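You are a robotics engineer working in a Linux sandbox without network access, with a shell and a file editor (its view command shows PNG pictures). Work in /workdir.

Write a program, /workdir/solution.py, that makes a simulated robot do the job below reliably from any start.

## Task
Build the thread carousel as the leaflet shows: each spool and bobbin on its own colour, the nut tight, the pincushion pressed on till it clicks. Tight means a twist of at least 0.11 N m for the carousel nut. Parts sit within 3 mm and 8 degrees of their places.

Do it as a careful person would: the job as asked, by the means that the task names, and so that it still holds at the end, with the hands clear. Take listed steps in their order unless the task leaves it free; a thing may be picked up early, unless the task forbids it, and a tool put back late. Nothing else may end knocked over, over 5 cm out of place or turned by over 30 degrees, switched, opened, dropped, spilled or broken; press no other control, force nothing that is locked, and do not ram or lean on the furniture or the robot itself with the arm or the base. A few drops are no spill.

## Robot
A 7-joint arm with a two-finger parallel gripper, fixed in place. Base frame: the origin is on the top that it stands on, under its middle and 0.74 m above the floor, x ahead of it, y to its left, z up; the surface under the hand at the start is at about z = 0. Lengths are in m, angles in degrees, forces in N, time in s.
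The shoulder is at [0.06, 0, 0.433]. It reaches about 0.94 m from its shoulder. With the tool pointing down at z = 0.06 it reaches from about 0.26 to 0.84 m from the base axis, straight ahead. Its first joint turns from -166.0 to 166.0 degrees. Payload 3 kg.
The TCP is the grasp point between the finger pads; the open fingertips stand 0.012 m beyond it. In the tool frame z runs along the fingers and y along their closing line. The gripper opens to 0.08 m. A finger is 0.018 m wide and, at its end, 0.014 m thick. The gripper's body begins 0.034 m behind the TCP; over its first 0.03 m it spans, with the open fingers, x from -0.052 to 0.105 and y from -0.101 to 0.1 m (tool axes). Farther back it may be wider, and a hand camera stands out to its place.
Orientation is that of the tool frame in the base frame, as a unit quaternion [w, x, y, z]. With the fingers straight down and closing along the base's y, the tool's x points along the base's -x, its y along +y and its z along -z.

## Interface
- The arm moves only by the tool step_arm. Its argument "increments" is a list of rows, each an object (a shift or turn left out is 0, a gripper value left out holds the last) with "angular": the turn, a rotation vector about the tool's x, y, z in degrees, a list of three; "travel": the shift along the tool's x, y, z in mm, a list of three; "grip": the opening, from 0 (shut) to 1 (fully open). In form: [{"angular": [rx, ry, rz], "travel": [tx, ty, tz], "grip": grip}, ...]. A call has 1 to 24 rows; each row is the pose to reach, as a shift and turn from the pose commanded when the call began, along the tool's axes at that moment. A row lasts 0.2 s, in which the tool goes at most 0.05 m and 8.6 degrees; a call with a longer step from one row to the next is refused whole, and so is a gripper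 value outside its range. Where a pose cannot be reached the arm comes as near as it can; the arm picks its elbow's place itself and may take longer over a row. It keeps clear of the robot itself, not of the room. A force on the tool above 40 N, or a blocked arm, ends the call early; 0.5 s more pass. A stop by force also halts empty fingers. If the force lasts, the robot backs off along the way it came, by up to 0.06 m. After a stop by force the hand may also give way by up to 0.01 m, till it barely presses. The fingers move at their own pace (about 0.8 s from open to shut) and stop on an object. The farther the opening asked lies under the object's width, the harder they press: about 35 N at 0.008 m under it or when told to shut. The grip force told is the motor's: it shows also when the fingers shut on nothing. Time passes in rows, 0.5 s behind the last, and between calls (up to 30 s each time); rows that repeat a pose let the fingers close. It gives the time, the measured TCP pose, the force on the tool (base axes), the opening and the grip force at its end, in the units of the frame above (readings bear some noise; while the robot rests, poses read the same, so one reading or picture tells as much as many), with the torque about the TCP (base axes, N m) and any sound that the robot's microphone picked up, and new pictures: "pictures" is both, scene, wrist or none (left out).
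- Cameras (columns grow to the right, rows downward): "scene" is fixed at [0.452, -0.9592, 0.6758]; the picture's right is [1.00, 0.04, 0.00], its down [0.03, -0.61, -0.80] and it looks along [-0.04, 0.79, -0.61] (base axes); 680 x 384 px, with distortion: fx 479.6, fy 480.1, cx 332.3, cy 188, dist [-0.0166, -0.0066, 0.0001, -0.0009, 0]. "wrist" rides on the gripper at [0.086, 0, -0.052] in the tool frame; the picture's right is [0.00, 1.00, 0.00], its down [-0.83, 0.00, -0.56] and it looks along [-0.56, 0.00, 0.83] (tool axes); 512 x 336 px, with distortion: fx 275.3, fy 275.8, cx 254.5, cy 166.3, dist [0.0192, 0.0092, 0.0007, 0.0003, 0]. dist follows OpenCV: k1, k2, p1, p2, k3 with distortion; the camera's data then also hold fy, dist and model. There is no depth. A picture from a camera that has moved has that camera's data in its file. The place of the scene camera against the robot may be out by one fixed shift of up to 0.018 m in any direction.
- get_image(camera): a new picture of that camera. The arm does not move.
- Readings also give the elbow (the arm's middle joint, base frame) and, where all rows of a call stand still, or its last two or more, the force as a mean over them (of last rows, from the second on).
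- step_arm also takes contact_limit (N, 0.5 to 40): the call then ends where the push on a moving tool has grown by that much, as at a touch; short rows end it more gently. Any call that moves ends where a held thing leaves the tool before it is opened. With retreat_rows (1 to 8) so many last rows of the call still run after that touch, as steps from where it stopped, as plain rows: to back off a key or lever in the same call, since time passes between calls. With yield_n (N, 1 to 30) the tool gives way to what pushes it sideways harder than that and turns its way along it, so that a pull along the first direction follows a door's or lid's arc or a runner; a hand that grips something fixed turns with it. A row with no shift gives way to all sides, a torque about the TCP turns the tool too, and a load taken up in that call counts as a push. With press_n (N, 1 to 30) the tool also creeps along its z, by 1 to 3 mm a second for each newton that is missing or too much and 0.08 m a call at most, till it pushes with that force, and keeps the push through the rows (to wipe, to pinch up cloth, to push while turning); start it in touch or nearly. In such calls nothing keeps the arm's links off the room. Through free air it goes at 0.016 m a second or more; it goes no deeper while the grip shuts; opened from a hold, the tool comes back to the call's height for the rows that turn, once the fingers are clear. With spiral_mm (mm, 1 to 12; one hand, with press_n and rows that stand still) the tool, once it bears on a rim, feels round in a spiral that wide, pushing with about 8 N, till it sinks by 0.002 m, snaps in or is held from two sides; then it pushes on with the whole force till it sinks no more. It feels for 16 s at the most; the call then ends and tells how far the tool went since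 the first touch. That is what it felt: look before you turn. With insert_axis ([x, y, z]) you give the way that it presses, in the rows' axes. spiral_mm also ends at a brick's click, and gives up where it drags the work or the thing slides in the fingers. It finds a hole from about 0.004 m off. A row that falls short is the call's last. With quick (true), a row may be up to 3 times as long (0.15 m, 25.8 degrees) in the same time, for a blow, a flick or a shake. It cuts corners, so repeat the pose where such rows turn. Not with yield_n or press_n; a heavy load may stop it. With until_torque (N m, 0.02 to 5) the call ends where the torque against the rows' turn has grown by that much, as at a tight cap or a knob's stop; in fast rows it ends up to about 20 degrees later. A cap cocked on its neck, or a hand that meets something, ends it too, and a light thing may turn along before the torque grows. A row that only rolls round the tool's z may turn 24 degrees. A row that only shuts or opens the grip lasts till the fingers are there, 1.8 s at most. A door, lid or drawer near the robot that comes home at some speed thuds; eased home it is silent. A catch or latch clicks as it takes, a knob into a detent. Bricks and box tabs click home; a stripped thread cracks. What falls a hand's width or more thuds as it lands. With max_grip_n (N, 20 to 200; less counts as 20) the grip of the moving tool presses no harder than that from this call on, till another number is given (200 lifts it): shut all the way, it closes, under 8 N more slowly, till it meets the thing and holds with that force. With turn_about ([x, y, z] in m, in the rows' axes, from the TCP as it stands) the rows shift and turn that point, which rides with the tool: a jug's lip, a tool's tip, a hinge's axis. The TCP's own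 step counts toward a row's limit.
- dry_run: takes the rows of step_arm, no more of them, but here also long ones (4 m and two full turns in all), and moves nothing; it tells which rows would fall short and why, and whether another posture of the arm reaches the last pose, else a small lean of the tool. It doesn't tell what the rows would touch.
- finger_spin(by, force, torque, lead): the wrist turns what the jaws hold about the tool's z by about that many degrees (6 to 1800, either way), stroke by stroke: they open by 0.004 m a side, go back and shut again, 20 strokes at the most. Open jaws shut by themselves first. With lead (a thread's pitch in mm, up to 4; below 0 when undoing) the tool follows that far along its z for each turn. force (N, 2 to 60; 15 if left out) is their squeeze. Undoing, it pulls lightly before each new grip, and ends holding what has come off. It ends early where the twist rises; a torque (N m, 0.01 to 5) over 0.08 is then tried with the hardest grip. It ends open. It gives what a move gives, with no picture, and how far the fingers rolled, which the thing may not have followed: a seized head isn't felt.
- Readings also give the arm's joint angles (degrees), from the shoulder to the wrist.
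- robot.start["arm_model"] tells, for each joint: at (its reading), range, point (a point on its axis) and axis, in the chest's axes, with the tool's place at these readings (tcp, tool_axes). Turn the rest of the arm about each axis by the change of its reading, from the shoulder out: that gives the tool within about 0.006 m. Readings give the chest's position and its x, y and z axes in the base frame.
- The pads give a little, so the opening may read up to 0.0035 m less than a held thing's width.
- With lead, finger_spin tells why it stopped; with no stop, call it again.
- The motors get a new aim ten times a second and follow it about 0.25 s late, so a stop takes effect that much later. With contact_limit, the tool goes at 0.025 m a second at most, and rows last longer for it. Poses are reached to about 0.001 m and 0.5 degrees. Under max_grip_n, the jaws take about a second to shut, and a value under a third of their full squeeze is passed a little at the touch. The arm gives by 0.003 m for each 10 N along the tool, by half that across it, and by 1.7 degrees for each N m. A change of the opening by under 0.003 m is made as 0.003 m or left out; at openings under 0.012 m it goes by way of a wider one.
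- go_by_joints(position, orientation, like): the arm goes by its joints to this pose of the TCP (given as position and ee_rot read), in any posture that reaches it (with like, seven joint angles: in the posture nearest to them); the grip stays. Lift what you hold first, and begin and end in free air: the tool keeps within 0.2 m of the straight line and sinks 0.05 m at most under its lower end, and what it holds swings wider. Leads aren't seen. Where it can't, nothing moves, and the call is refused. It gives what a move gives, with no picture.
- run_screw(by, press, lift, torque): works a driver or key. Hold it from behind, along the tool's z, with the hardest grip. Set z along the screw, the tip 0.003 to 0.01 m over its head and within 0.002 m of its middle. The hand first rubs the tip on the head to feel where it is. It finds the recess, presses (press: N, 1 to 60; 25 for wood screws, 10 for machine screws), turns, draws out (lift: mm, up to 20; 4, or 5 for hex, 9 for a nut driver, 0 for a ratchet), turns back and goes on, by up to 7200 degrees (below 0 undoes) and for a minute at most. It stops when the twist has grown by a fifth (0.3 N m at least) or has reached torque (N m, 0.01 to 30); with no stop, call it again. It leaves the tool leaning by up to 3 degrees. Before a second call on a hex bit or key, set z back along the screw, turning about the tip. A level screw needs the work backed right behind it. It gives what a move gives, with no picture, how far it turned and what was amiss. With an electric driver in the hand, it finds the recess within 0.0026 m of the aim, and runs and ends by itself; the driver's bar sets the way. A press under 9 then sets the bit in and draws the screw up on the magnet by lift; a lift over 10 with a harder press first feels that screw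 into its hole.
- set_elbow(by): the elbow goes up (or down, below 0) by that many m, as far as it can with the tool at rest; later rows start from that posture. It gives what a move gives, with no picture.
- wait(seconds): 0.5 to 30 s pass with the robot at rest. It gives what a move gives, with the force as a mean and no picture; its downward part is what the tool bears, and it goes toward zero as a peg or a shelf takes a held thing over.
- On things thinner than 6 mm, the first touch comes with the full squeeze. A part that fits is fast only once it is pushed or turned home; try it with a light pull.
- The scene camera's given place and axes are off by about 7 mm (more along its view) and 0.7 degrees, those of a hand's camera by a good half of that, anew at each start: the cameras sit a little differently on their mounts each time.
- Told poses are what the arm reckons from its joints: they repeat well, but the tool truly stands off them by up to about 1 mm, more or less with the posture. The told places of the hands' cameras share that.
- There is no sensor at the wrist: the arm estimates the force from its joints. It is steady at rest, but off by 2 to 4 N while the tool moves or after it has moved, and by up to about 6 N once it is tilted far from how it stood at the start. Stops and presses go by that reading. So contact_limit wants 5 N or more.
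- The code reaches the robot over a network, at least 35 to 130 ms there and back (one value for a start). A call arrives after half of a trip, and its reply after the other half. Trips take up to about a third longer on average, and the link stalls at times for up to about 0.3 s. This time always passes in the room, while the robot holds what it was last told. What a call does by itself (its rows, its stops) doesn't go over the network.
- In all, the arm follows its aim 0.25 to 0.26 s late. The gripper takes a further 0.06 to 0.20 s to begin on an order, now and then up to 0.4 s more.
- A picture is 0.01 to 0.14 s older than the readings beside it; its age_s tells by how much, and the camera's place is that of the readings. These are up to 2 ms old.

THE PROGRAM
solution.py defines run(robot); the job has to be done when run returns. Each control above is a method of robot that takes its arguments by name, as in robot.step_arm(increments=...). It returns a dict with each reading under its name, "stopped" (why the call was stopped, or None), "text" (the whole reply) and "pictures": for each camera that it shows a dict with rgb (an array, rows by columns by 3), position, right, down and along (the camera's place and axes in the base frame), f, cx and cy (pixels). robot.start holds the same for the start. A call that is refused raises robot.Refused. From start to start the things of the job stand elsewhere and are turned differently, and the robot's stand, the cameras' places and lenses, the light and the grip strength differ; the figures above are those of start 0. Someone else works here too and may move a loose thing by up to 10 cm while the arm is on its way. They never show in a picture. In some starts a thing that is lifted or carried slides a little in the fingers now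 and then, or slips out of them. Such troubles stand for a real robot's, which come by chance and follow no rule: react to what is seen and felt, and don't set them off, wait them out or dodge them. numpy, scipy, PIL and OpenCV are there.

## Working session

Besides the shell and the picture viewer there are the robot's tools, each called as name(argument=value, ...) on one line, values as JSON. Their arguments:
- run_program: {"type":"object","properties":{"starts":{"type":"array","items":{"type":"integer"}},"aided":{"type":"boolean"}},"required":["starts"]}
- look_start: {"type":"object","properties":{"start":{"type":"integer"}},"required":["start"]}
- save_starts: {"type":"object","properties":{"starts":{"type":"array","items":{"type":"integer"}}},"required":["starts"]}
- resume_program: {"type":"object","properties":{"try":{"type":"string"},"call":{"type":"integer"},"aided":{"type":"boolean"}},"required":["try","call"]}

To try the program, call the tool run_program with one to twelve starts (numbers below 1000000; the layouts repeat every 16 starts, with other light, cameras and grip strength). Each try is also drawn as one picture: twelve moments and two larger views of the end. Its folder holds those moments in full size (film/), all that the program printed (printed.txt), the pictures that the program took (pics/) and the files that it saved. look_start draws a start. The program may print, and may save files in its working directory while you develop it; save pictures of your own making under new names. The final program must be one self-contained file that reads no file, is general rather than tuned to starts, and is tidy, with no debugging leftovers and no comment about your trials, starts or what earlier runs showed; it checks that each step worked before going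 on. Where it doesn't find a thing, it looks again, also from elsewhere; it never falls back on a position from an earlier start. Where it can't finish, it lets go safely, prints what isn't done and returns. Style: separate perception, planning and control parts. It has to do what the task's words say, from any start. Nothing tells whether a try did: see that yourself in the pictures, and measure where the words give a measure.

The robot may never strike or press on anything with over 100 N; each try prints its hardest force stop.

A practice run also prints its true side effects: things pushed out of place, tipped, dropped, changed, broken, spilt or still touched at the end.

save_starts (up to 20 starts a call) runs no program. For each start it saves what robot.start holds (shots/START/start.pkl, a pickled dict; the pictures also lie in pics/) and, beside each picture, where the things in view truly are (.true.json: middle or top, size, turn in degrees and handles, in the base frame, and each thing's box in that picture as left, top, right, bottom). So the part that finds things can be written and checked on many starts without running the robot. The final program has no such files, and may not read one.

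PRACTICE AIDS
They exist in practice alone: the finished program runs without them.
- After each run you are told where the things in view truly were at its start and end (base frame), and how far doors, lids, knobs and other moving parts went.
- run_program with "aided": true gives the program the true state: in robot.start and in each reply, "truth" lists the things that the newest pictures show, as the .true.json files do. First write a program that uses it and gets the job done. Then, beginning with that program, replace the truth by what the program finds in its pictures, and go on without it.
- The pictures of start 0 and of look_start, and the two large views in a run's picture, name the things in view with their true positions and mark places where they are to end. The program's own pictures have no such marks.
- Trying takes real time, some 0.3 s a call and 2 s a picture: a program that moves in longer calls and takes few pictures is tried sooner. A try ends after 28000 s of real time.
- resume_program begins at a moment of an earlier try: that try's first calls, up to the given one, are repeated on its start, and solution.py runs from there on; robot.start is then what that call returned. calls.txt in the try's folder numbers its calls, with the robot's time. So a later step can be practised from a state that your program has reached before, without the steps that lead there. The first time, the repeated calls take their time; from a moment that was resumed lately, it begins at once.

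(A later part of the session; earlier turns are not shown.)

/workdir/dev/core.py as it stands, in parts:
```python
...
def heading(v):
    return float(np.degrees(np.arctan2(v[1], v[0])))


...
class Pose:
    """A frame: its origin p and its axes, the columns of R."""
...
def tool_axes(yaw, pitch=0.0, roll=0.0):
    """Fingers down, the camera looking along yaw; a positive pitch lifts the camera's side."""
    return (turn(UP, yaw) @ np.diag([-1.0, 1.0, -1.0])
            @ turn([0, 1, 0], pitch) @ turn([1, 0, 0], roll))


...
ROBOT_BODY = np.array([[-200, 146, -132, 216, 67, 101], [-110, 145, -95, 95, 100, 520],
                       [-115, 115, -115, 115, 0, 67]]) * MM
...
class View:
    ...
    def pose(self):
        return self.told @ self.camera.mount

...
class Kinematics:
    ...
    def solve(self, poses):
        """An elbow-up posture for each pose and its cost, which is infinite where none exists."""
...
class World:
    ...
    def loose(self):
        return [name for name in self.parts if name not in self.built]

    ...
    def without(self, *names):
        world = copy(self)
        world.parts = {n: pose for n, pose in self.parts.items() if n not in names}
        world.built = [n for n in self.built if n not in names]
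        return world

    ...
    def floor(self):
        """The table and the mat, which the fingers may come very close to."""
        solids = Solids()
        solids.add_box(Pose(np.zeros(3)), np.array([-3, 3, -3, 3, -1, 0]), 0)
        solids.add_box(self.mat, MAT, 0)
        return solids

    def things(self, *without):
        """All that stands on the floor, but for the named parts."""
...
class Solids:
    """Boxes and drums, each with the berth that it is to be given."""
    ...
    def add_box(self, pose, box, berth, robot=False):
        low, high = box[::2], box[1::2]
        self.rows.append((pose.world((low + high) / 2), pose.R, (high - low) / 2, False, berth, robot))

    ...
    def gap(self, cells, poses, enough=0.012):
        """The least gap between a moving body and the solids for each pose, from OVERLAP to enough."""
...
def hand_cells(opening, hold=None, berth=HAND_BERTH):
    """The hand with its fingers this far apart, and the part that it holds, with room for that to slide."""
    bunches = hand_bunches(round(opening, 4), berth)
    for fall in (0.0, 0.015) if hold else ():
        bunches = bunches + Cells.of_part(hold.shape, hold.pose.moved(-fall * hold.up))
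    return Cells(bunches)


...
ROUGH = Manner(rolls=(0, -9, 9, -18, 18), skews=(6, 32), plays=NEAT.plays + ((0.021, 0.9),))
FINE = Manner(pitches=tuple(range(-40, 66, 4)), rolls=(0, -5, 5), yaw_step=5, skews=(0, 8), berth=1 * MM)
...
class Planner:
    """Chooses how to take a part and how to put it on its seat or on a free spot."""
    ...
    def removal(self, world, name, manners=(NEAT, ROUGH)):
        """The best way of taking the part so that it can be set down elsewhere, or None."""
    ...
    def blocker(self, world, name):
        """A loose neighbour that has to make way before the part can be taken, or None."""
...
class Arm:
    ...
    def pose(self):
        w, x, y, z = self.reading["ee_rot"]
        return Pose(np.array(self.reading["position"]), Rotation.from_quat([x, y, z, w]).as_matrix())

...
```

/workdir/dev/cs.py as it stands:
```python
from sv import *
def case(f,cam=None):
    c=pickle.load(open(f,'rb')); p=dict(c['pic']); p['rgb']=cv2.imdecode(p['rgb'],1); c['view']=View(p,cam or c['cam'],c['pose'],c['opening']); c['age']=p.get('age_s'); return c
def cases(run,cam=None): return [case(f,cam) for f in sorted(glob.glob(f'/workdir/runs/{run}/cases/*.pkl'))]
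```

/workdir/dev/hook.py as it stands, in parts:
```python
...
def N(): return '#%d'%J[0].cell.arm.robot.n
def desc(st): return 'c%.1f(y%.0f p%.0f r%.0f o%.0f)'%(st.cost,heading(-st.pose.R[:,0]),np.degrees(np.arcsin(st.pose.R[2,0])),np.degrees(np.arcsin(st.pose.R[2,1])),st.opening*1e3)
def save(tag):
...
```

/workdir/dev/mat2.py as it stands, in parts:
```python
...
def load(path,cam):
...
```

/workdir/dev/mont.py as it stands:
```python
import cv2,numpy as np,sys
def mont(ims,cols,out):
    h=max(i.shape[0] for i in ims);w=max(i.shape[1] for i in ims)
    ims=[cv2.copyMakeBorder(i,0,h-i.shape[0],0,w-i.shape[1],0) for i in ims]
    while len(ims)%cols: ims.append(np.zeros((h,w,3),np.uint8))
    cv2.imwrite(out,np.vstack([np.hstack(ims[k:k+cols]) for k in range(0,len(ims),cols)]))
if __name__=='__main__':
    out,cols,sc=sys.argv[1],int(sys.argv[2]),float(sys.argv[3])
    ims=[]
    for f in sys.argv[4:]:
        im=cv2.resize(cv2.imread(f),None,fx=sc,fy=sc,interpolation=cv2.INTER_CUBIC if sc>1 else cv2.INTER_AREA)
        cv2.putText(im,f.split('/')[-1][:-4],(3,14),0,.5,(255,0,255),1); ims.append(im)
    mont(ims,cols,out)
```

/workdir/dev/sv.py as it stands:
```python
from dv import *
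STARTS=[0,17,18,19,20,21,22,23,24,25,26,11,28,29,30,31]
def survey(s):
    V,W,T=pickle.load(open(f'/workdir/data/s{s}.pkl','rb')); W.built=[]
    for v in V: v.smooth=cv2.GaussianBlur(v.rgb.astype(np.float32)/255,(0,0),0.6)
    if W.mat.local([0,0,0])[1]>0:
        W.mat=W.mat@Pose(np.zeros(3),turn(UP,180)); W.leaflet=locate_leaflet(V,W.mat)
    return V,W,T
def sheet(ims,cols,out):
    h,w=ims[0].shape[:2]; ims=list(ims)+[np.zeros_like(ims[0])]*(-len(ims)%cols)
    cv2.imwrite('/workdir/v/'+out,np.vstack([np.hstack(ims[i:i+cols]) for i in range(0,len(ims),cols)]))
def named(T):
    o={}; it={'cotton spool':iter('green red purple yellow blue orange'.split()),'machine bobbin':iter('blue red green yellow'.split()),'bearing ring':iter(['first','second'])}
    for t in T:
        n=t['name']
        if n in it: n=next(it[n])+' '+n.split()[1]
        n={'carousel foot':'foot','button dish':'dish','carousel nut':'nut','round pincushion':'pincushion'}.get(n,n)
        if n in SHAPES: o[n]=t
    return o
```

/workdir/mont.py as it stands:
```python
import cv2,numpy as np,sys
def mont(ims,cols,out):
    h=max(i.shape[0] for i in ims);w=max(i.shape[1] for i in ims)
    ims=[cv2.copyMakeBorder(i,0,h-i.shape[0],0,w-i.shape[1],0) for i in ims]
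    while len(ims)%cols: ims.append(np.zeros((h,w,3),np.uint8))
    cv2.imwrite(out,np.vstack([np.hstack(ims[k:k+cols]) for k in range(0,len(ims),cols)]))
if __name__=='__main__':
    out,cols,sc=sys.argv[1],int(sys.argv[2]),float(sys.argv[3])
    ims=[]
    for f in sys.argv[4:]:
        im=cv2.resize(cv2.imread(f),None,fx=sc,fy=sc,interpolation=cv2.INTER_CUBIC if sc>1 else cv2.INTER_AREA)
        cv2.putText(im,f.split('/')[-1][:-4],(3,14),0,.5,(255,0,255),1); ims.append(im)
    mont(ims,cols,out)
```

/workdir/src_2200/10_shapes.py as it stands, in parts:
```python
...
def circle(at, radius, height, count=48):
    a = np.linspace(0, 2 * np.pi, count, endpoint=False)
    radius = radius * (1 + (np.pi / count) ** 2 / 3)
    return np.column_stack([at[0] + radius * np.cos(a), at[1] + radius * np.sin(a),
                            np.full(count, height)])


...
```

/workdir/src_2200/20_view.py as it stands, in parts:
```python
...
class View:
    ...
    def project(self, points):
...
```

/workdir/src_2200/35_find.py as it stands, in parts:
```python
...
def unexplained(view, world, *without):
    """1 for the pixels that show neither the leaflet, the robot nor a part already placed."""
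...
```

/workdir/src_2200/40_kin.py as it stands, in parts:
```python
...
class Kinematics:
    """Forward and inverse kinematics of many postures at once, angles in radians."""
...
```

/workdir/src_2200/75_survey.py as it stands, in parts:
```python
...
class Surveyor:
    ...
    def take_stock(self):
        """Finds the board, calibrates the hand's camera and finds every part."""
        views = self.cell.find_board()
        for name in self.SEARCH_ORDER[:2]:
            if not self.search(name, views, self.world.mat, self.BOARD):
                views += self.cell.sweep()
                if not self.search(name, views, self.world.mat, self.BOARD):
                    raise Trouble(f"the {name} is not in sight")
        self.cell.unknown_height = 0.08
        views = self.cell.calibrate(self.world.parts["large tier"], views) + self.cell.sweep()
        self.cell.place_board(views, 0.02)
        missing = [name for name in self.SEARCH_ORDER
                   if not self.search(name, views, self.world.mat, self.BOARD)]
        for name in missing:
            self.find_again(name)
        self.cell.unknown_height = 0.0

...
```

View /workdir/runs/070_start1039/film.png

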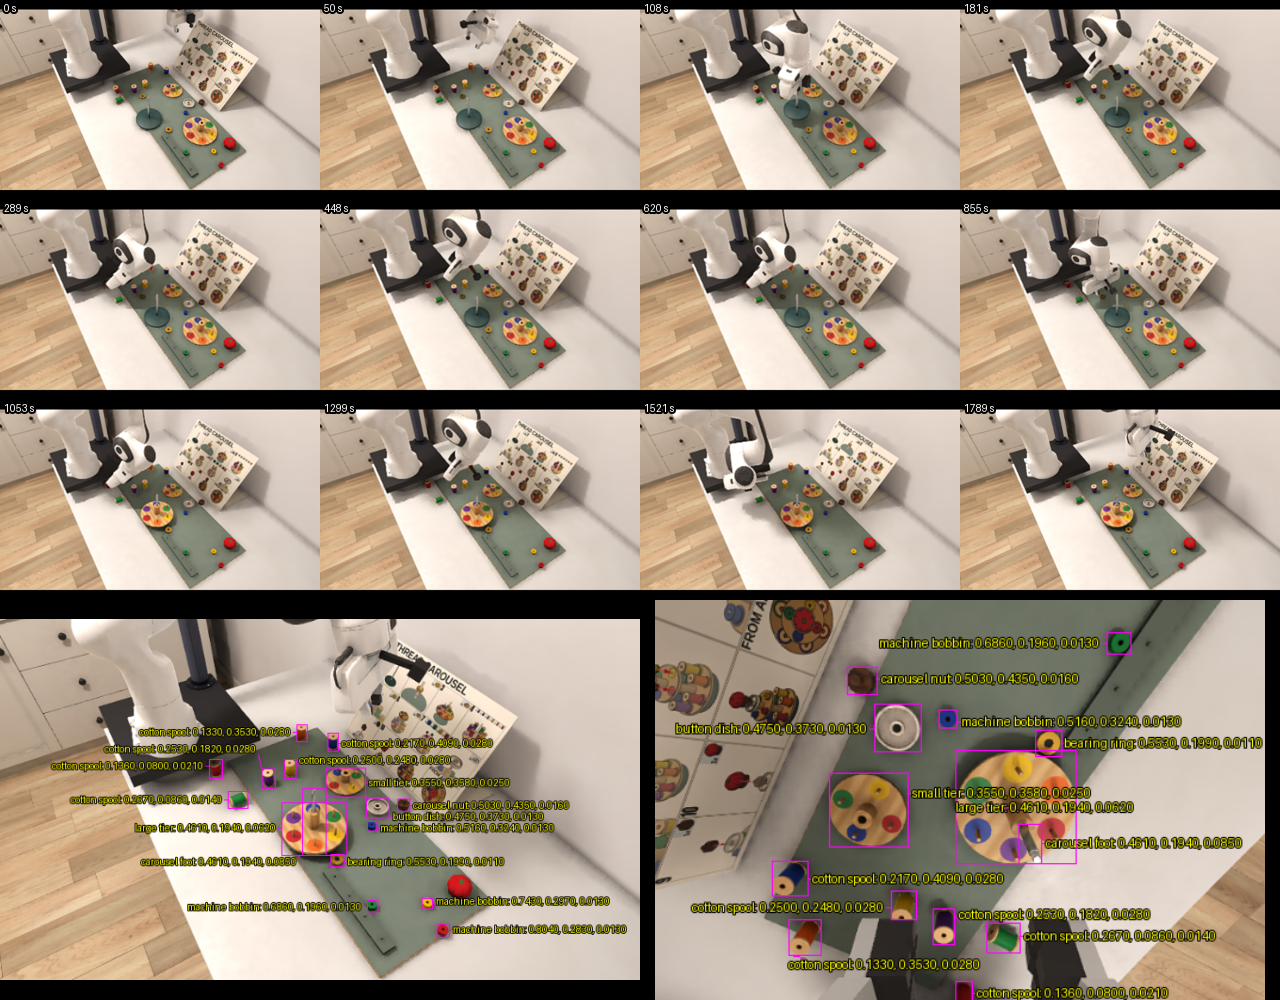

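```bash
cd /workdir && cat src/50_grasp.py
```

```text
# =============================================================================
# Planning: grasps, seats and places to set things down
# =============================================================================

YAWS = np.array([turn(UP, angle) for angle in range(0, 360, 10)])


@dataclass
class Grip:
    """How a kind of part is held, in mm and degrees."""
    width: float          # between the pads
    inset: float          # from the pads' edges to the point of the axis that they pinch
    heights: tuple        # of that point above the underside, the best first
    pitches: tuple        # the range of the hand's pitch in which the part can be put on
    rights_itself: float  # the tilt from which it falls back onto its underside


GRIPS = {
    "foot": Grip(9.8, 9, (127,), (-30, 45), 3),
    "ring": Grip(29.8, 3, (5, 6.2), (-55, 90), 45),
    "large tier": Grip(25, 7, (51, 55), (-30, 45), 6),
    "small tier": Grip(25, 7, (28, 31), (-30, 45), 10),
    "spool": Grip(28, 7, (22, 30, 36), (-55, 90), 12),
    "bobbin": Grip(20.6, 4, (7, 9, 5), (-55, 90), 38),
    "dish": Grip(56, 4, (7, 9), (-55, 70), 40),
    "nut": Grip(30, 6, (13, 16, 10), (-2, 2), 20),
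    "pincushion": Grip(50, 9, (24.5,), (-12, 12), 15),
}


def grip_of(name):
    return GRIPS.get(name) or GRIPS[name.split()[-1]]


@dataclass
class Manner:
    """The grasps that a search takes in, in degrees."""
    pitches: tuple = (0, -10, 10, -20, 20, -28, 28, -36, 36, 45, 55, 65)
    rolls: tuple = (0,)
    yaw_step: int = 10
    skews: tuple = (0, 6)                        # the range by which the pads may meet the part askew
    plays: tuple = ((0.013, 0), (0.007, 0.6))    # between the open fingers and the part, with their costs
    berth: float = HAND_BERTH


NEAT = Manner()
ROUGH = Manner(rolls=(0, -9, 9, -18, 18), skews=(6, 32), plays=NEAT.plays + ((0.021, 0.9),))
FINE = Manner(pitches=tuple(range(-40, 66, 4)), rolls=(0, -5, 5), yaw_step=5, skews=(0, 8), berth=1 * MM)


@dataclass
class Hold:
    """A part between the fingers: its pose, and the way up when it was taken, in the tool frame."""
    name: str
    pose: Pose
    up: np.ndarray = None

    @classmethod
    def squared(cls, name, pose):
        """Closing fingers centre the part and turn its axis along their closing line or across it."""
        axis = pose.axis * ([0, 1, 0] if abs(pose.axis[1]) > 0.7 else [1, 0, 1])
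        R = swing(pose.axis, axis) @ pose.R
        if SHAPES[name].reversible and axis @ [0.25, 0, -1] < 0:
            R = R * [1, -1, -1]
        return cls(name, Pose(pose.p * [1, 0, 1], R))

    @property
    def shape(self):
        return SHAPES[self.name]

    @property
    def by_ends(self):
        return bool(abs(self.pose.axis[1]) > 0.7)

    @property
    def width(self):
        return self.shape.height if self.by_ends else grip_of(self.name).width * MM

    @property
    def girth(self):
        """What the open fingers have to pass."""
        return self.width if self.by_ends or self.shape.radius > 0.03 else 2 * self.shape.radius

    @property
    def pitch(self):
        """The hand's pitch when it holds the part upright."""
        return float(np.degrees(np.arctan2(self.pose.axis[0], -self.pose.axis[2])))

    @property
    def kind(self):
        """Equal for holds that differ too little to matter."""
        twist = round(heading(self.pose.R[1]) / 3) if self.shape.pegs else 0
        return self.by_ends, round(self.pitch / 3), twist, *np.rint(self.pose.p / (0.7 * MM))


@dataclass
class Station:
    """A short straight errand: the tool goes from entry to pose, opens or shuts, and comes back."""
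    pose: Pose
    back: np.ndarray
    hold: Hold
    opening: float
    cost: float
    posture: np.ndarray = None

    @property
    def entry(self):
        return self.pose.moved(self.back)


def pad_spots(grip, pitches, tilted):
    """Yields the points of the pads that may pinch a part, in the tool frame, with their costs.

    A pinch lies toward the corner that is lowest at one of the hand's pitches. A flat part may also be
    taken near the pads' sides, and a tilted one by their very ends.
    """
    sides = {-1: 0.8, 1: 0.8} if grip.inset < 5 else {}
    sides.update({round(np.clip(pitch / 25, -1, 1), 1): 0.0 for pitch in pitches})
    insets = {2.8: 1.2, grip.inset: 0.0} if tilted and grip.inset > 3 else {grip.inset: 0.0}
    for side, inset in product(sides, insets):
        yield np.array([(inset - 9) * side, 0, 12 - inset]) * MM, sides[side] + insets[inset]


def pinches(name, part, manner):
    """Yields (tool pose, hold, cost) for pinching the part as it lies."""
    shape, grip = SHAPES[name], grip_of(name)
    yaws = np.array([turn(UP, heading(part.axis) + angle) for angle in range(0, 360, manner.yaw_step)])
    for pitch, roll in product(manner.pitches, manner.rolls):
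        for R in yaws @ tool_axes(0, pitch, roll):
            lean = np.degrees(np.arcsin(min(abs(part.axis @ R[:, 1]), 1)))
            skew = min(lean, 90 - lean) if shape.radius < 0.02 else lean
            if not manner.skews[0] <= skew + abs(roll) / 2 < manner.skews[1]:
                continue
            held = Hold.squared(name, Pose(np.zeros(3), R.T @ part.R))
            heights = [shape.height / 2 / MM] if held.by_ends else grip.heights
            for pinch, cost in pad_spots(grip, (pitch, held.pitch), abs(part.axis[2]) < 0.95):
                cost += (skew / 12) ** 2 + (roll / 15) ** 2
                for rank, height in enumerate(heights):
                    at = pinch + (shape.height / 2 - height * MM) * held.pose.axis
                    yield Pose(part.p - R @ at, R), Hold(name, Pose(at, held.pose.R)), cost + 0.3 * rank


class Planner:
    """Chooses how to take a part and how to put it on its seat or on a free spot."""

    ROOMY = 0.008
    HOVER = 0.025
    BATCH = 150
    BLOCKS = np.vstack([corners(box) for box in HAND] + [CAMERA.world(corners(CAMERA_CASE))])
    SIGHT = np.outer(np.linspace(0.4, 1, 7), CAMERA.p)

    def __init__(self, kinematics):
        self.kinematics = kinematics
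        self.refused = []
        self.site = None

    def rated(self, errands, touchable, things, berth):
        """The errands within reach and clear, their costs grown by the arm's strain and by tight places."""
        postures, strains = self.kinematics.solve([e.entry for e in errands] + [e.pose for e in errands])
        costs = strains.reshape(2, -1).max(0) + [e.cost for e in errands]
        sights = np.vstack([e.pose.world(self.SIGHT) for e in errands])
        costs += 1.5 * (things.point_gaps(sights).reshape(len(errands), -1).min(1) < 0.006)
        room, found = np.full(len(errands), self.ROOMY), []
        for opening in {e.opening for e in errands}:
            cells = hand_cells(opening, berth=berth)
            live = np.nonzero((costs < 30) & [e.opening == opening for e in errands])[0]
            for solids, share in ((touchable, 0), (things, 0), (things, 1), (things, 0.35), (things, 0.7)):
                if len(live):
                    poses = [errands[k].pose.moved(share * errands[k].back) for k in live]
                    gaps = solids.gap(cells, poses, self.ROOMY if solids is things else 0.001)
                    if solids is things:
                        room[live] = np.minimum(room[live], gaps)
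                    live = live[gaps > 0]
            costs[live] += 2 * (1 - room[live] / self.ROOMY) ** 2
            found += [replace(errands[k], posture=postures[k], cost=costs[k]) for k in live]
        return found

    def feasible(self, world, name, errands, berth=HAND_BERTH):
        """Yields the errands that can be done, the cheapest about first."""
        errands = [e for e in errands if e.pose.world(self.BLOCKS)[:, 2].min() > 0.002 and not any(
            norm(e.pose.p - t.p) < 0.01 and norm(e.pose.R - t.R) < 0.35 for t in self.refused)]
        errands.sort(key=lambda errand: errand.cost)
        touchable, things, solids = world.floor(), world.things(name), world.obstacles(name)
        if name in world.parts:
            touchable.add_part(SHAPES[name], world.parts[name], 0.0)
        ready = []
        while errands:
            ready += self.rated(errands[:self.BATCH], touchable, things, berth)
            ready.sort(key=lambda station: station.cost)
            errands = errands[self.BATCH:]
            while ready and (not errands or ready[0].cost < errands[0].cost + 0.3):
                station = ready.pop(0)
                path = self.kinematics.follow(station.posture, line(station.entry, station.pose, 0.03))
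                if path is not None and solids.link_gap(self.kinematics.links(path)).min() > 0:
                    yield station

    def picks(self, world, name, price, manner=NEAT):
        """Yields ways of taking the part. price gives the cost of a hold, or None if it is of no use."""
        part, threaded, prices, errands = world.parts[name], world.lift_off(name), {}, []
        for tool, hold, cost in pinches(name, part, manner):
            if hold.kind not in prices:
                prices[hold.kind] = price(hold)
            if prices[hold.kind] is None:
                continue
            cost += prices[hold.kind]
            rise = unit(UP - tool.R[2, 1] * tool.R[:, 1])
            top = (part.p - tool.p) @ rise + hold.shape.extent(rise @ part.axis)
            backs = [((0.025 + max(0.012, top + 0.006, threaded - 0.01)) * rise, 0)]
            if 0.5 < -rise @ tool.axis < 0.9 and not threaded:
                backs.append((-0.06 * tool.axis, 1))
            for (back, slanted), (play, tight) in product(backs, manner.plays):
                opening = min(hold.girth + play, FULL_OPENING)
                errands.append(Station(tool, back, hold, opening, cost + slanted + tight))
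        return self.feasible(world, name, errands, manner.berth)

    def seating(self, world, hold):
        """The best way of bringing the held part down its post or peg as far as the hand can go, or None."""
        seat, rise = world.seat(hold.name)
        opening = max(hold.width, min(hold.girth, hold.width + 0.002)) + 0.007
        turns = YAWS[:1] if hold.shape.pegs else YAWS
        tools = [seat @ Pose(np.zeros(3), R) @ hold.pose.inverse() for R in turns]
        drops = np.arange(0, max(rise - 0.005, 0.001), 0.002)
        least = 0.0
        if CARRIERS[hold.name] == "foot":
            post = Solids()
            post.add_part(SHAPES["foot"], world.parts["foot"], 0.5 * MM)
            gaps = post.gap(hand_cells(opening), [tools[0].moved(d * seat.axis) for d in drops], 0.002)
            if gaps[-1] < 0.001:
                return None
            least = drops[np.nonzero(np.append(0, gaps) < 0.001)[0][-1]]
        drops = [drop for drop in (least, least + 0.002, least + 0.005) if drop <= drops[-1] + 1e-6]
        errands = [Station(tool.moved(drop * seat.axis), (rise + self.HOVER - drop) * seat.axis,
                           hold, opening, 250 * (drop - least)) for drop, tool in product(drops, tools)]
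        return next(self.feasible(world.without(hold.name), hold.name, errands), None)

    def transfer(self, world, name, limit=6.0):
        """The best way of taking the part so that it can go straight onto its seat, or None."""
        low, high = grip_of(name).pitches
        best, seatings = None, {}
        for pick in self.picks(world, name, lambda hold: abs(hold.pitch) / 45
                               if not hold.by_ends and low - 1 < hold.pitch < high + 1 else None):
            if pick.cost >= limit - 0.3:
                break
            if pick.hold.kind not in seatings:
                seatings[pick.hold.kind] = self.seating(world, pick.hold)
            seating = seatings[pick.hold.kind]
            if seating and pick.cost + seating.cost < limit:
                best, limit = pick, pick.cost + seating.cost
        return best

    def landings(self, hold):
        """Ways of leaning the hand to set the part down, as (cost, pitch, TCP height), the best first."""
        rights_itself = grip_of(hold.name).rights_itself
        pitches = np.append(np.arange(-28, 76, 4), np.clip(hold.pitch, -28, 72))
        ups = np.column_stack([np.sin(np.radians(pitches)), 0 * pitches, -np.cos(np.radians(pitches))])
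        fingers = np.vstack([corners(box) for box in finger_boxes(hold.width + 0.008)])
        touches, *hand = (berth - (points @ ups.T).min(0) for points, berth in (
            (hold.pose.world(hold.shape.points[::4]), 0), (fingers, 1.2 * MM), (self.BLOCKS, 3.5 * MM)))
        falls = np.maximum(np.max(hand, axis=0) - touches, 0)
        tilts = np.degrees(np.arccos(np.clip(ups @ hold.pose.axis, -1, 1)))
        if hold.shape.reversible:
            tilts = np.minimum(tilts, 180 - tilts)
        costs = np.where(tilts <= rights_itself, 1.5 * tilts / rights_itself, np.inf)
        if hold.shape.radius < 0.03:
            off_level = np.abs(tilts - 90) / 14
            costs = np.where(off_level < 1, 6 + off_level + np.abs(pitches) / 30, costs)
        if hold.name in FASTENED:
            costs = np.where(np.isinf(costs), 2 + tilts / 16 + np.abs(pitches) / 90, costs)
        costs = costs + 300 * falls + np.maximum(pitches - 45, 0) / 60
        return [(costs[k], pitches[k], touches[k] + falls[k]) for k in np.argsort(costs)
                if costs[k] < np.inf and falls[k] < 0.006]

    def removal(self, world, name, manners=(NEAT, ROUGH)):
        """The best way of taking the part so that it can be set down elsewhere, or None."""
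        def price(hold):
            return min((cost + abs(hold.pitch) / 90 for cost, _, _ in self.landings(hold)[:1]), default=None)

        best = None
        for manner in manners:
            pick = next(self.picks(world, name, price, manner), None)
            if pick and (best is None or pick.cost < best.cost):
                best = pick
            if best and best.cost < 5:
                break
        return best

    def can_take(self, world, name, limit=3.5):
        pick = next(self.picks(world, name, lambda hold: 0.0), None)
        return pick is not None and pick.cost < limit

    def blocker(self, world, name):
        """A loose neighbour that has to make way before the part can be taken, or None."""
        near = sorted((norm(world.parts[n].p - world.parts[name].p) - SHAPES[n].radius, n)
                      for n in world.loose() if n != name)
        names = [n for distance, n in near if distance < 0.13][:4]
        for count in range(1, len(names) + 1):
            if self.removal(world.without(*names[:count]), name):
                return names[count - 1]
        return None

    def mat_points(self, world, edge):
        x, y = np.meshgrid(*(np.arange(MAT[k] + edge, MAT[k + 1] - edge, 0.01) for k in (0, 2)))
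        return world.mat.world(np.column_stack([x.ravel(), y.ravel(), np.full(x.size, MAT[5])]))

    def choose_site(self, world):
        """Settles where on the mat the foot is to stand. Returns the parts that lie in the way there."""
        radius = SHAPES["foot"].radius
        points = self.mat_points(world, radius)
        names = [name for name in world.parts if name != "foot"]
        gaps = np.array([np.linalg.norm((points - world.parts[name].p)[:, :2], axis=1) - radius
                         - max(SHAPES[name].radius, SHAPES[name].height / 2) for name in names])
        efforts = np.array([10 if SHAPES[name].pegs else 1 for name in names])
        costs = (efforts @ (gaps < 0.012) + ((np.hypot(*points.T[:2]) - 0.5) / 0.12) ** 2
                 + (np.maximum(world.mat.local(points)[:, 1], 0) / 0.03) ** 2
                 + 100 * (world.things(*world.parts).point_gaps(points + 0.008 * UP) < radius + 0.008))
        self.site = points[costs.argmin()]
        return [name for name, gap in zip(names, gaps[:, costs.argmin()]) if gap < 0.012]

    def spots(self, world, name):
        """Free level places on the mat, clear of the carousel to be, with their costs, the best first."""
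        if name == "foot":
            return [(self.site, 0.0)]
        shape, things = SHAPES[name], world.things(name)
        points = self.mat_points(world, shape.radius + (0.004 if shape.radius > 0.03 else 0.015))
        room = np.min([things.point_gaps(points + z * UP) for z in (0.005, 0.03)], axis=0) - shape.radius
        site = world.parts["foot"].p if "foot" in world.built else self.site
        costs = ((np.maximum(0.05 - room, 0) / 0.025) ** 2 + ((np.hypot(*points.T[:2]) - 0.54) / 0.15) ** 2
                 + (np.maximum(0.19 - np.linalg.norm((points - site)[:, :2], axis=1), 0) / 0.03) ** 2
                 + (np.maximum(world.mat.local(points)[:, 1] - 0.05, 0) / 0.06) ** 2)
        chosen = []
        for k in np.argsort(costs):
            if len(chosen) < 10 and room[k] > 0.006 and all(norm(points[k] - p) > 0.035 for p, _ in chosen):
                chosen.append((points[k], costs[k]))
        return chosen

    def set_downs(self, world, hold):
        """Ways of setting the held part down where it can be taken again, the best first."""
        world, found = world.without(hold.name), []
        back = (0.025 + min(hold.shape.height, 0.03)) * UP
        landings = self.landings(hold)
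        for spot, spot_cost in self.spots(world, hold.name):
            if found and spot_cost + landings[0][0] > min(station.cost for station in found):
                break
            errands = [Station(Pose(spot + height * UP - R @ hold.pose.p * [1, 1, 0], R), back, hold,
                               hold.girth + 0.008, cost + spot_cost)
                       for cost, pitch, height in landings[:4] for R in YAWS @ tool_axes(0, pitch)]
            station = next(self.feasible(world, hold.name, errands), None)
            if station and "foot" in world.built:
                later = world.ahead(hold.name)
                later.parts[hold.name] = Pose(spot + hold.shape.height / 2 * UP)
                station.cost += 0 if self.can_take(later, hold.name) else 8
            found += filter(None, [station])
        return sorted(found, key=lambda station: station.cost)
```

```bash
cd /workdir/dev && cat > u1.py <<'E'
from cs import *
from mont import mont
F=[f for f in sorted(glob.glob('/workdir/runs/070_start1039/cases/*.pkl')) if 64<int(os.path.basename(f)[:4])<=95]
ims=[]
for f in F:
    c=case(f); v=c['view']; im=v.rgb[...,::-1].copy(); u=v.project(np.array([[.136,.08,.021]]))[0]
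    m=unexplained(v,c['world'],'red spool'); im[(cv2.dilate(m,np.ones((3,3)))-m)>0]=(255,0,255)
    cv2.circle(im,tuple(map(int,u)),30,(0,255,255),1); cv2.putText(im,'%d %s'%(c['n'],[s for s in c['stack'] if s in('inspect','find_again','sweep')]),(3,14),0,.5,(0,255,0),1)
    ims.append(cv2.resize(im,None,fx=.8,fy=.8,interpolation=cv2.INTER_AREA))
mont(ims[:9],3,'/tmp/u.png')
E
python3 -c "import os;exec(open('u1.py').read())"
```

```text
(no output)
```

View /tmp/u.png

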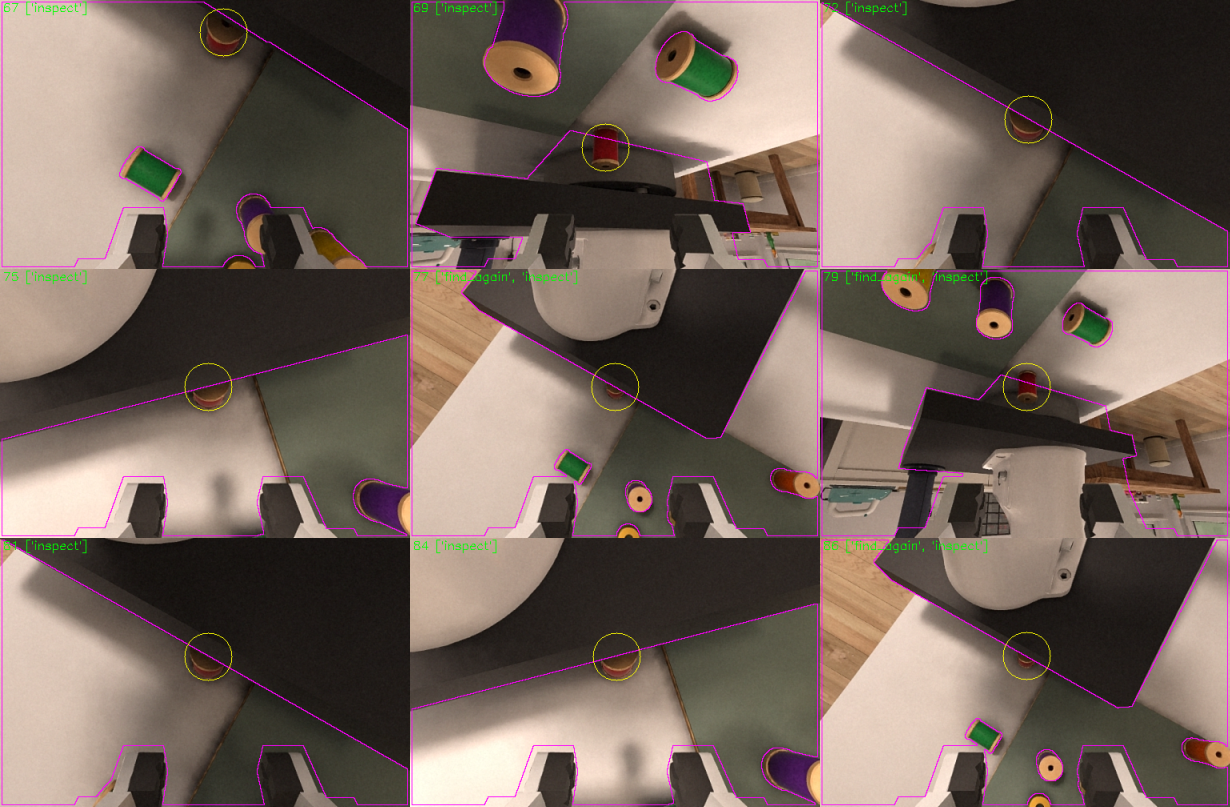

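```bash
cd /workdir/dev && sed -n 1,88p ../src/40_kin.py; grep -n "def tool_axes" -A6 ../src/*.py; cat > u2.py <<'E'
import pickle,time,sys
from core import *
w=pickle.load(open('/workdir/runs/070_start1039/state_516.pkl','rb'))[0]
st=pickle.load(open('/workdir/shots/1039/start.pkl','rb')); P=Planner(Kinematics(st))
def desc(st): return st and 'c%.1f(y%.0f p%.0f r%.0f o%.0f)'%(st.cost,heading(-st.pose.R[:,0]),np.degrees(np.arcsin(st.pose.R[2,0])),np.degrees(np.arcsin(st.pose.R[2,1])),st.opening*1e3)
n='red spool'; print(w.parts[n].p,w.parts[n].axis)
for x in (0.136,0.146,0.156,0.166,0.176):
    w.parts[n]=Pose(np.array([x,0.08,0.021])); t=time.time()
    print(x,desc(P.removal(w,n)),desc(P.removal(w,n,(FINE,replace(ROUGH,berth=FINE.berth)))),P.blocker(w,n),desc(P.removal(w.without(*[m for m in w.loose() if m!=n]),n,(FINE,))),round(time.time()-t))
E
python3 u2.py
```

```text
# =============================================================================
# Planning: the arm's joints
# =============================================================================

class Kinematics:
    """Forward and inverse kinematics of many postures at once, angles in radians."""

    STIFFNESS = np.array([0.3, 0.05, 1.0, 0.05, 0.4, 0.1, 0.03])
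    LIMIT_MARGIN = np.radians([8, 3, 8, 4, 8, 5, 8])

    def __init__(self, start):
        model = start["arm_model"]
        chest = Pose(np.array(start["chest position"]), np.array(start["chest axes"]).T)
        self.zero = np.radians(model["at"])
        self.low, self.high = np.radians(model["range"]).T + np.outer([1, -1], self.LIMIT_MARGIN)
        self.points = chest.world(model["point"])
        self.axes = unit(model["axis"]) @ chest.R.T
        self.tool = chest @ Pose(np.array(model["tcp"]), np.array(model["tool_axes"]).T)
        self.spin = np.array([np.cross(np.eye(3), axis) for axis in self.axes])

    def forward(self, q):
        """Joint points, joint axes, tool positions and tool axes for each row of q."""
        q = np.atleast_2d(q) - self.zero
        sin, cos = np.sin(q)[..., None, None], np.cos(q)[..., None, None]
        turns = np.eye(3) + sin * self.spin + (1 - cos) * (self.spin @ self.spin)
        R, t = np.tile(np.eye(3), (len(q), 1, 1)), np.zeros((len(q), 3))
        points, axes = np.empty((2, len(q), 7, 3))
        for j in range(7):
            points[:, j], axes[:, j] = R @ self.points[j] + t, R @ self.axes[j]
            R = R @ turns[:, j]
            t = points[:, j] - R @ self.points[j]
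        return points, axes, R @ self.tool.p + t, R @ self.tool.R

    def converge(self, q, p, R, liked=None, steps=30):
        """Moves postures q to the tool poses; with liked, the spare freedom leans to that posture."""
        q = np.array(q)
        give = 1 / self.STIFFNESS if liked is not None else np.ones(7)
        for step in range(steps + 1):
            points, axes, at, frame = self.forward(q)
            miss = np.hstack([p - at, 0.3 * Rotation.from_matrix(
                R @ frame.transpose(0, 2, 1)).as_rotvec()])
            size = np.linalg.norm(miss, axis=1)
            if step == steps or (liked is None and size.max() < 2e-4):
                break
            J = np.concatenate([cross(axes, at[:, None] - points), 0.3 * axes], 2).transpose(0, 2, 1)
            drift = np.zeros_like(q)
            if liked is not None and step < steps - 6:
                tight = np.maximum(self.low + 0.3 - q, 0) - np.maximum(q - self.high + 0.3, 0)
                drift = 0.3 * (liked - q) + 1.0 * tight * give
                drift /= np.maximum(1, np.abs(drift).max(1, keepdims=True) / 0.3)
            free = (J * (give * np.where((q <= self.low) | (q >= self.high), 0.02, 1))[:, None])
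            damping = (1e-4 + 0.1 * size ** 2)[:, None, None] * np.eye(6)
            pull = np.linalg.solve(free @ J.transpose(0, 2, 1) + damping,
                                   miss[..., None] - J @ drift[..., None])
            change = drift + (free.transpose(0, 2, 1) @ pull)[..., 0]
            change /= np.maximum(1, np.abs(change).max(1, keepdims=True) / 0.5)
            q = np.clip(q + change, self.low, self.high)
        return q, size < 1e-3

    def solve(self, poses):
        """An elbow-up posture for each pose and its cost, which is infinite where none exists."""
        p, R = as_arrays(poses)
        wrist = p - 0.2 * R[:, :, 2] - self.points[0]
        bearing = np.arctan2(wrist[:, 1], wrist[:, 0])
        roll = bearing - np.arctan2(-R[:, 0, 1], R[:, 1, 1])
        middle = (self.low[6] + self.high[6]) / 2
        liked = np.tile(np.radians([0.0, 30, 0, 115, 0, 35, 0]), (len(poses), 1))
        liked[:, 0] = bearing
        liked[:, 6] = (roll - middle + np.pi) % (2 * np.pi) - np.pi + middle
        q, reached = self.converge(liked, p, R, liked)
        tight = np.maximum(self.low + 0.25 - q, 0) + np.maximum(q - self.high + 0.25, 0)
        stretched = np.maximum(np.radians(45) - q[:, 3], 0)
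        cost = (0.5 * (q - liked) ** 2 @ self.STIFFNESS + 16 * (tight ** 2).sum(1)
                + 5 * stretched ** 2)
        return q, np.where(reached, cost, np.inf)

    def follow(self, q, poses):
        """The postures along a path of tool poses, or None where the arm cannot follow it."""
        postures = []
        for pose in poses:
            found, reached = self.converge(q[None], pose.p[None], pose.R[None], steps=12)
            if not reached[0]:
                return None
            q = found[0]
            postures.append(q)
        return np.array(postures)

../src/00_head.py:117:def tool_axes(yaw, pitch=0.0, roll=0.0):
../src/00_head.py-118-    """Fingers down, the camera looking along yaw; a positive pitch lifts the camera's side."""
../src/00_head.py-119-    return (turn(UP, yaw) @ np.diag([-1.0, 1.0, -1.0])
../src/00_head.py-120-            @ turn([0, 1, 0], pitch) @ turn([1, 0, 0], roll))
../src/00_head.py-121-
[0.13614727 0.0799987  0.02098284] [ 1.02231184e-06 -1.70084058e-07  1.00000000e+00]
0.136 None None None None 94
0.146 None None None None 92
0.156 None None None c3.7(y-0 p60 r0 o42) 107
0.166 c4.8(y20 p55 r10 o42) c2.5(y10 p56 r3 o42) green spool c1.2(y-0 p60 r0 o42) 42
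0.176 c2.4(y20 p55 r0 o42) c2.0(y10 p52 r3 o42) green spool c1.1(y-0 p52 r0 o42) 26
```

```bash
cd /workdir/dev && cat > u3.py <<'E'
import pickle,time,sys
from core import *
from cs import case
w=pickle.load(open('/workdir/runs/070_start1039/state_516.pkl','rb'))[0]
st=pickle.load(open('/workdir/shots/1039/start.pkl','rb')); K=Kinematics(st)
print(np.degrees(K.low).round(),np.degrees(K.high).round())
def S(box): s=Solids(); s.add_box(Pose(np.zeros(3)),box,0); return s
cells=hand_cells(0.038,berth=0.0)
for pitch in (55,60,65,70,75):
  for yaw in (-15,0,15,30):
    R=tool_axes(yaw+180,pitch)
    if R[0,2]>0: R=tool_axes(yaw,pitch)
    p=np.array([.136,.08,.032])-R@np.array([0,0,.006]); T=Pose(p,R)
    q,c=K.solve([T])
    print(pitch,yaw,'cost %.1f'%c[0],np.degrees(q[0]).round(),'plate,trunk,ped',[round(1e3*S(b).gap(cells,[T],0.05)[0]) for b in ROBOT_BODY],'floor',round(1e3*w.floor().gap(cells,[T],0.05)[0]),'things',round(1e3*w.things('red spool').gap(cells,[T],0.05)[0]))
ims=[]
for n in (77,79,86):
    v=case('/workdir/runs/070_start1039/cases/%04d.pkl'%n)['view']; im=cv2.resize(np.uint8(255*(v.rgb[...,::-1]/255)**0.6),None,fx=1.25,fy=1.25)
    for z in (0.101,0.14):
        for pts,col in ((circle((0.06,0),0.08,z,40),(0,0,255)),(np.array([[.145,.095,z],[.145,-.095,z],[0,-.095,z],[0,.095,z]]),(0,255,0))):
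            cv2.polylines(im,[np.int32(1.25*v.project(pts))],True,col,1)
    ims.append(im)
cv2.imwrite('/tmp/u.png',np.hstack(ims[1:]))
E
python3 u3.py
```

```text
[-156.  -96. -156.   10. -156.  -28. -201.] [156.  96. 156. 170. 156. 174. 111.]
55 -15 cost 0.2 [  3.  43.   9. 160.  31.  32.  -7.] plate,trunk,ped [-4, -4, 2] floor 16 things -4
55 0 cost 0.1 [ 13.  42.   7. 159.  21.  34.  -3.] plate,trunk,ped [8, -4, 10] floor 15 things -4
55 15 cost 0.0 [ 23.  41.   5. 157.  14.  36.  -1.] plate,trunk,ped [-4, -4, 2] floor 12 things -4
55 30 cost 0.0 [ 34.  41.   3. 157.   7.  37.  -0.] plate,trunk,ped [-4, -4, -4] floor 11 things -4
60 -15 cost 0.1 [ -0.  45.   9. 157.  25.  38.  -3.] plate,trunk,ped [-4, -4, 2] floor 13 things -4
60 0 cost 0.0 [ 10.  44.   7. 155.  17.  40.  -1.] plate,trunk,ped [12, -4, 10] floor 13 things -4
60 15 cost 0.0 [ 21.  44.   5. 154.  11.  42.   0.] plate,trunk,ped [-4, -4, 2] floor 7 things -4
60 30 cost 0.0 [ 33.  43.   3. 153.   5.  44.   0.] plate,trunk,ped [-4, -4, -4] floor 5 things -4
65 -15 cost 0.1 [ -4.  47.  10. 154.  19.  43.   0.] plate,trunk,ped [-4, -4, 3] floor 7 things -4
65 0 cost 0.0 [  9.  47.   7. 152.  14.  46.   1.] plate,trunk,ped [16, -4, 11] floor 7 things -4
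65 15 cost 0.0 [ 21.  46.   5. 150.  10.  48.   1.] plate,trunk,ped [-4, -4, 3] floor 4 things -4
65 30 cost 0.0 [ 33.  46.   2. 149.   5.  50.   0.] plate,trunk,ped [-4, -4, -4] floor -1 things -4
70 -15 cost 0.1 [ -4.  50.   9. 150.  18.  49.   0.] plate,trunk,ped [-3, 0, 3] floor 1 things -4
70 0 cost 0.0 [  9.  49.   6. 148.  14.  52.   1.] plate,trunk,ped [18, 5, 11] floor 1 things -4
70 15 cost 0.0 [ 22.  49.   4. 147.   9.  54.   1.] plate,trunk,ped [-3, 1, 3] floor 0 things -4
70 30 cost 0.0 [ 34.  49.   2. 146.   5.  56.   0.] plate,trunk,ped [-4, 0, -4] floor -3 things -4
75 -15 cost 0.0 [ -4.  53.   8. 147.  17.  55.   0.] plate,trunk,ped [0, 9, 4] floor -4 things -2
75 0 cost 0.0 [  9.  52.   6. 145.  13.  58.   1.] plate,trunk,ped [20, 14, 12] floor -4 things -4
75 15 cost 0.0 [ 22.  52.   4. 143.   9.  60.   1.] plate,trunk,ped [0, 11, 4] floor -4 things -2
75 30 cost 0.0 [ 34.  52.   2. 142.   5.  62.   0.] plate,trunk,ped [-4, 8, -4] floor -4 things -4
```

View /tmp/u.png

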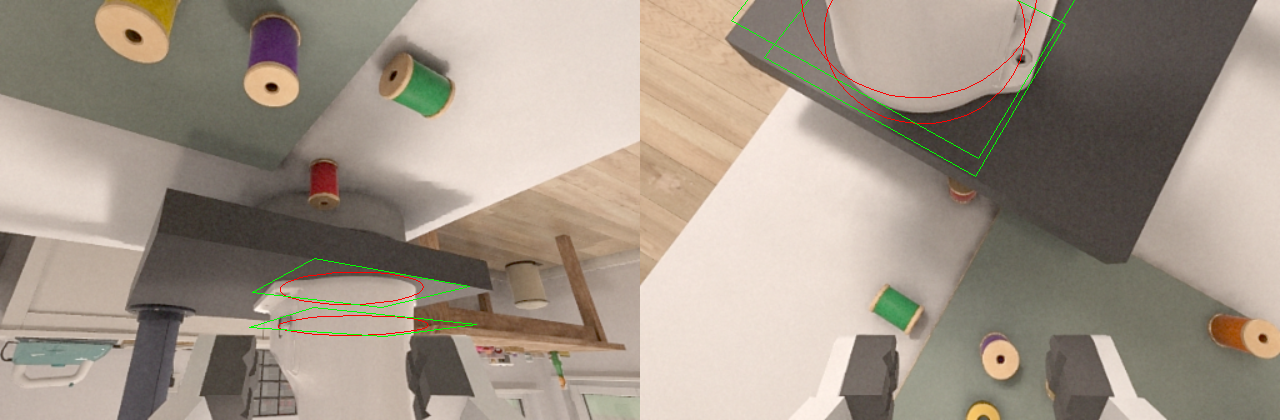

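```bash
cd /workdir && ls && wc -l src/*.py && cmp solution.py dev/core.py && echo same && ls runs | tail -20
```

```text
build.sh
data
dev
mont.py
pics
runs
shots
solution.py
src
src_0840
src_1000
src_1045
src_1320
src_1420
src_1630
src_1740
src_1910
src_2005
src_2110
src_2200
start0
v
   121 src/00_head.py
   203 src/10_shapes.py
    83 src/20_view.py
   146 src/25_fit.py
   106 src/30_board.py
   320 src/35_find.py
    99 src/40_kin.py
   337 src/45_world.py
   354 src/50_grasp.py
   109 src/60_ctrl.py
   209 src/70_cell.py
   229 src/75_survey.py
   219 src/80_handle.py
   121 src/90_job.py
  2656 total
same
063_start1030
063_start14
063_start15
063_start3002
063_start3007
063_start3050
063_start5
063_start9010
070_start1039
070_start11003
070_start11010
070_start11023
070_start11033
070_start11048
070_start11055
070_start11062
070_start15
070_start3012
070_start3044
070_start3052
```

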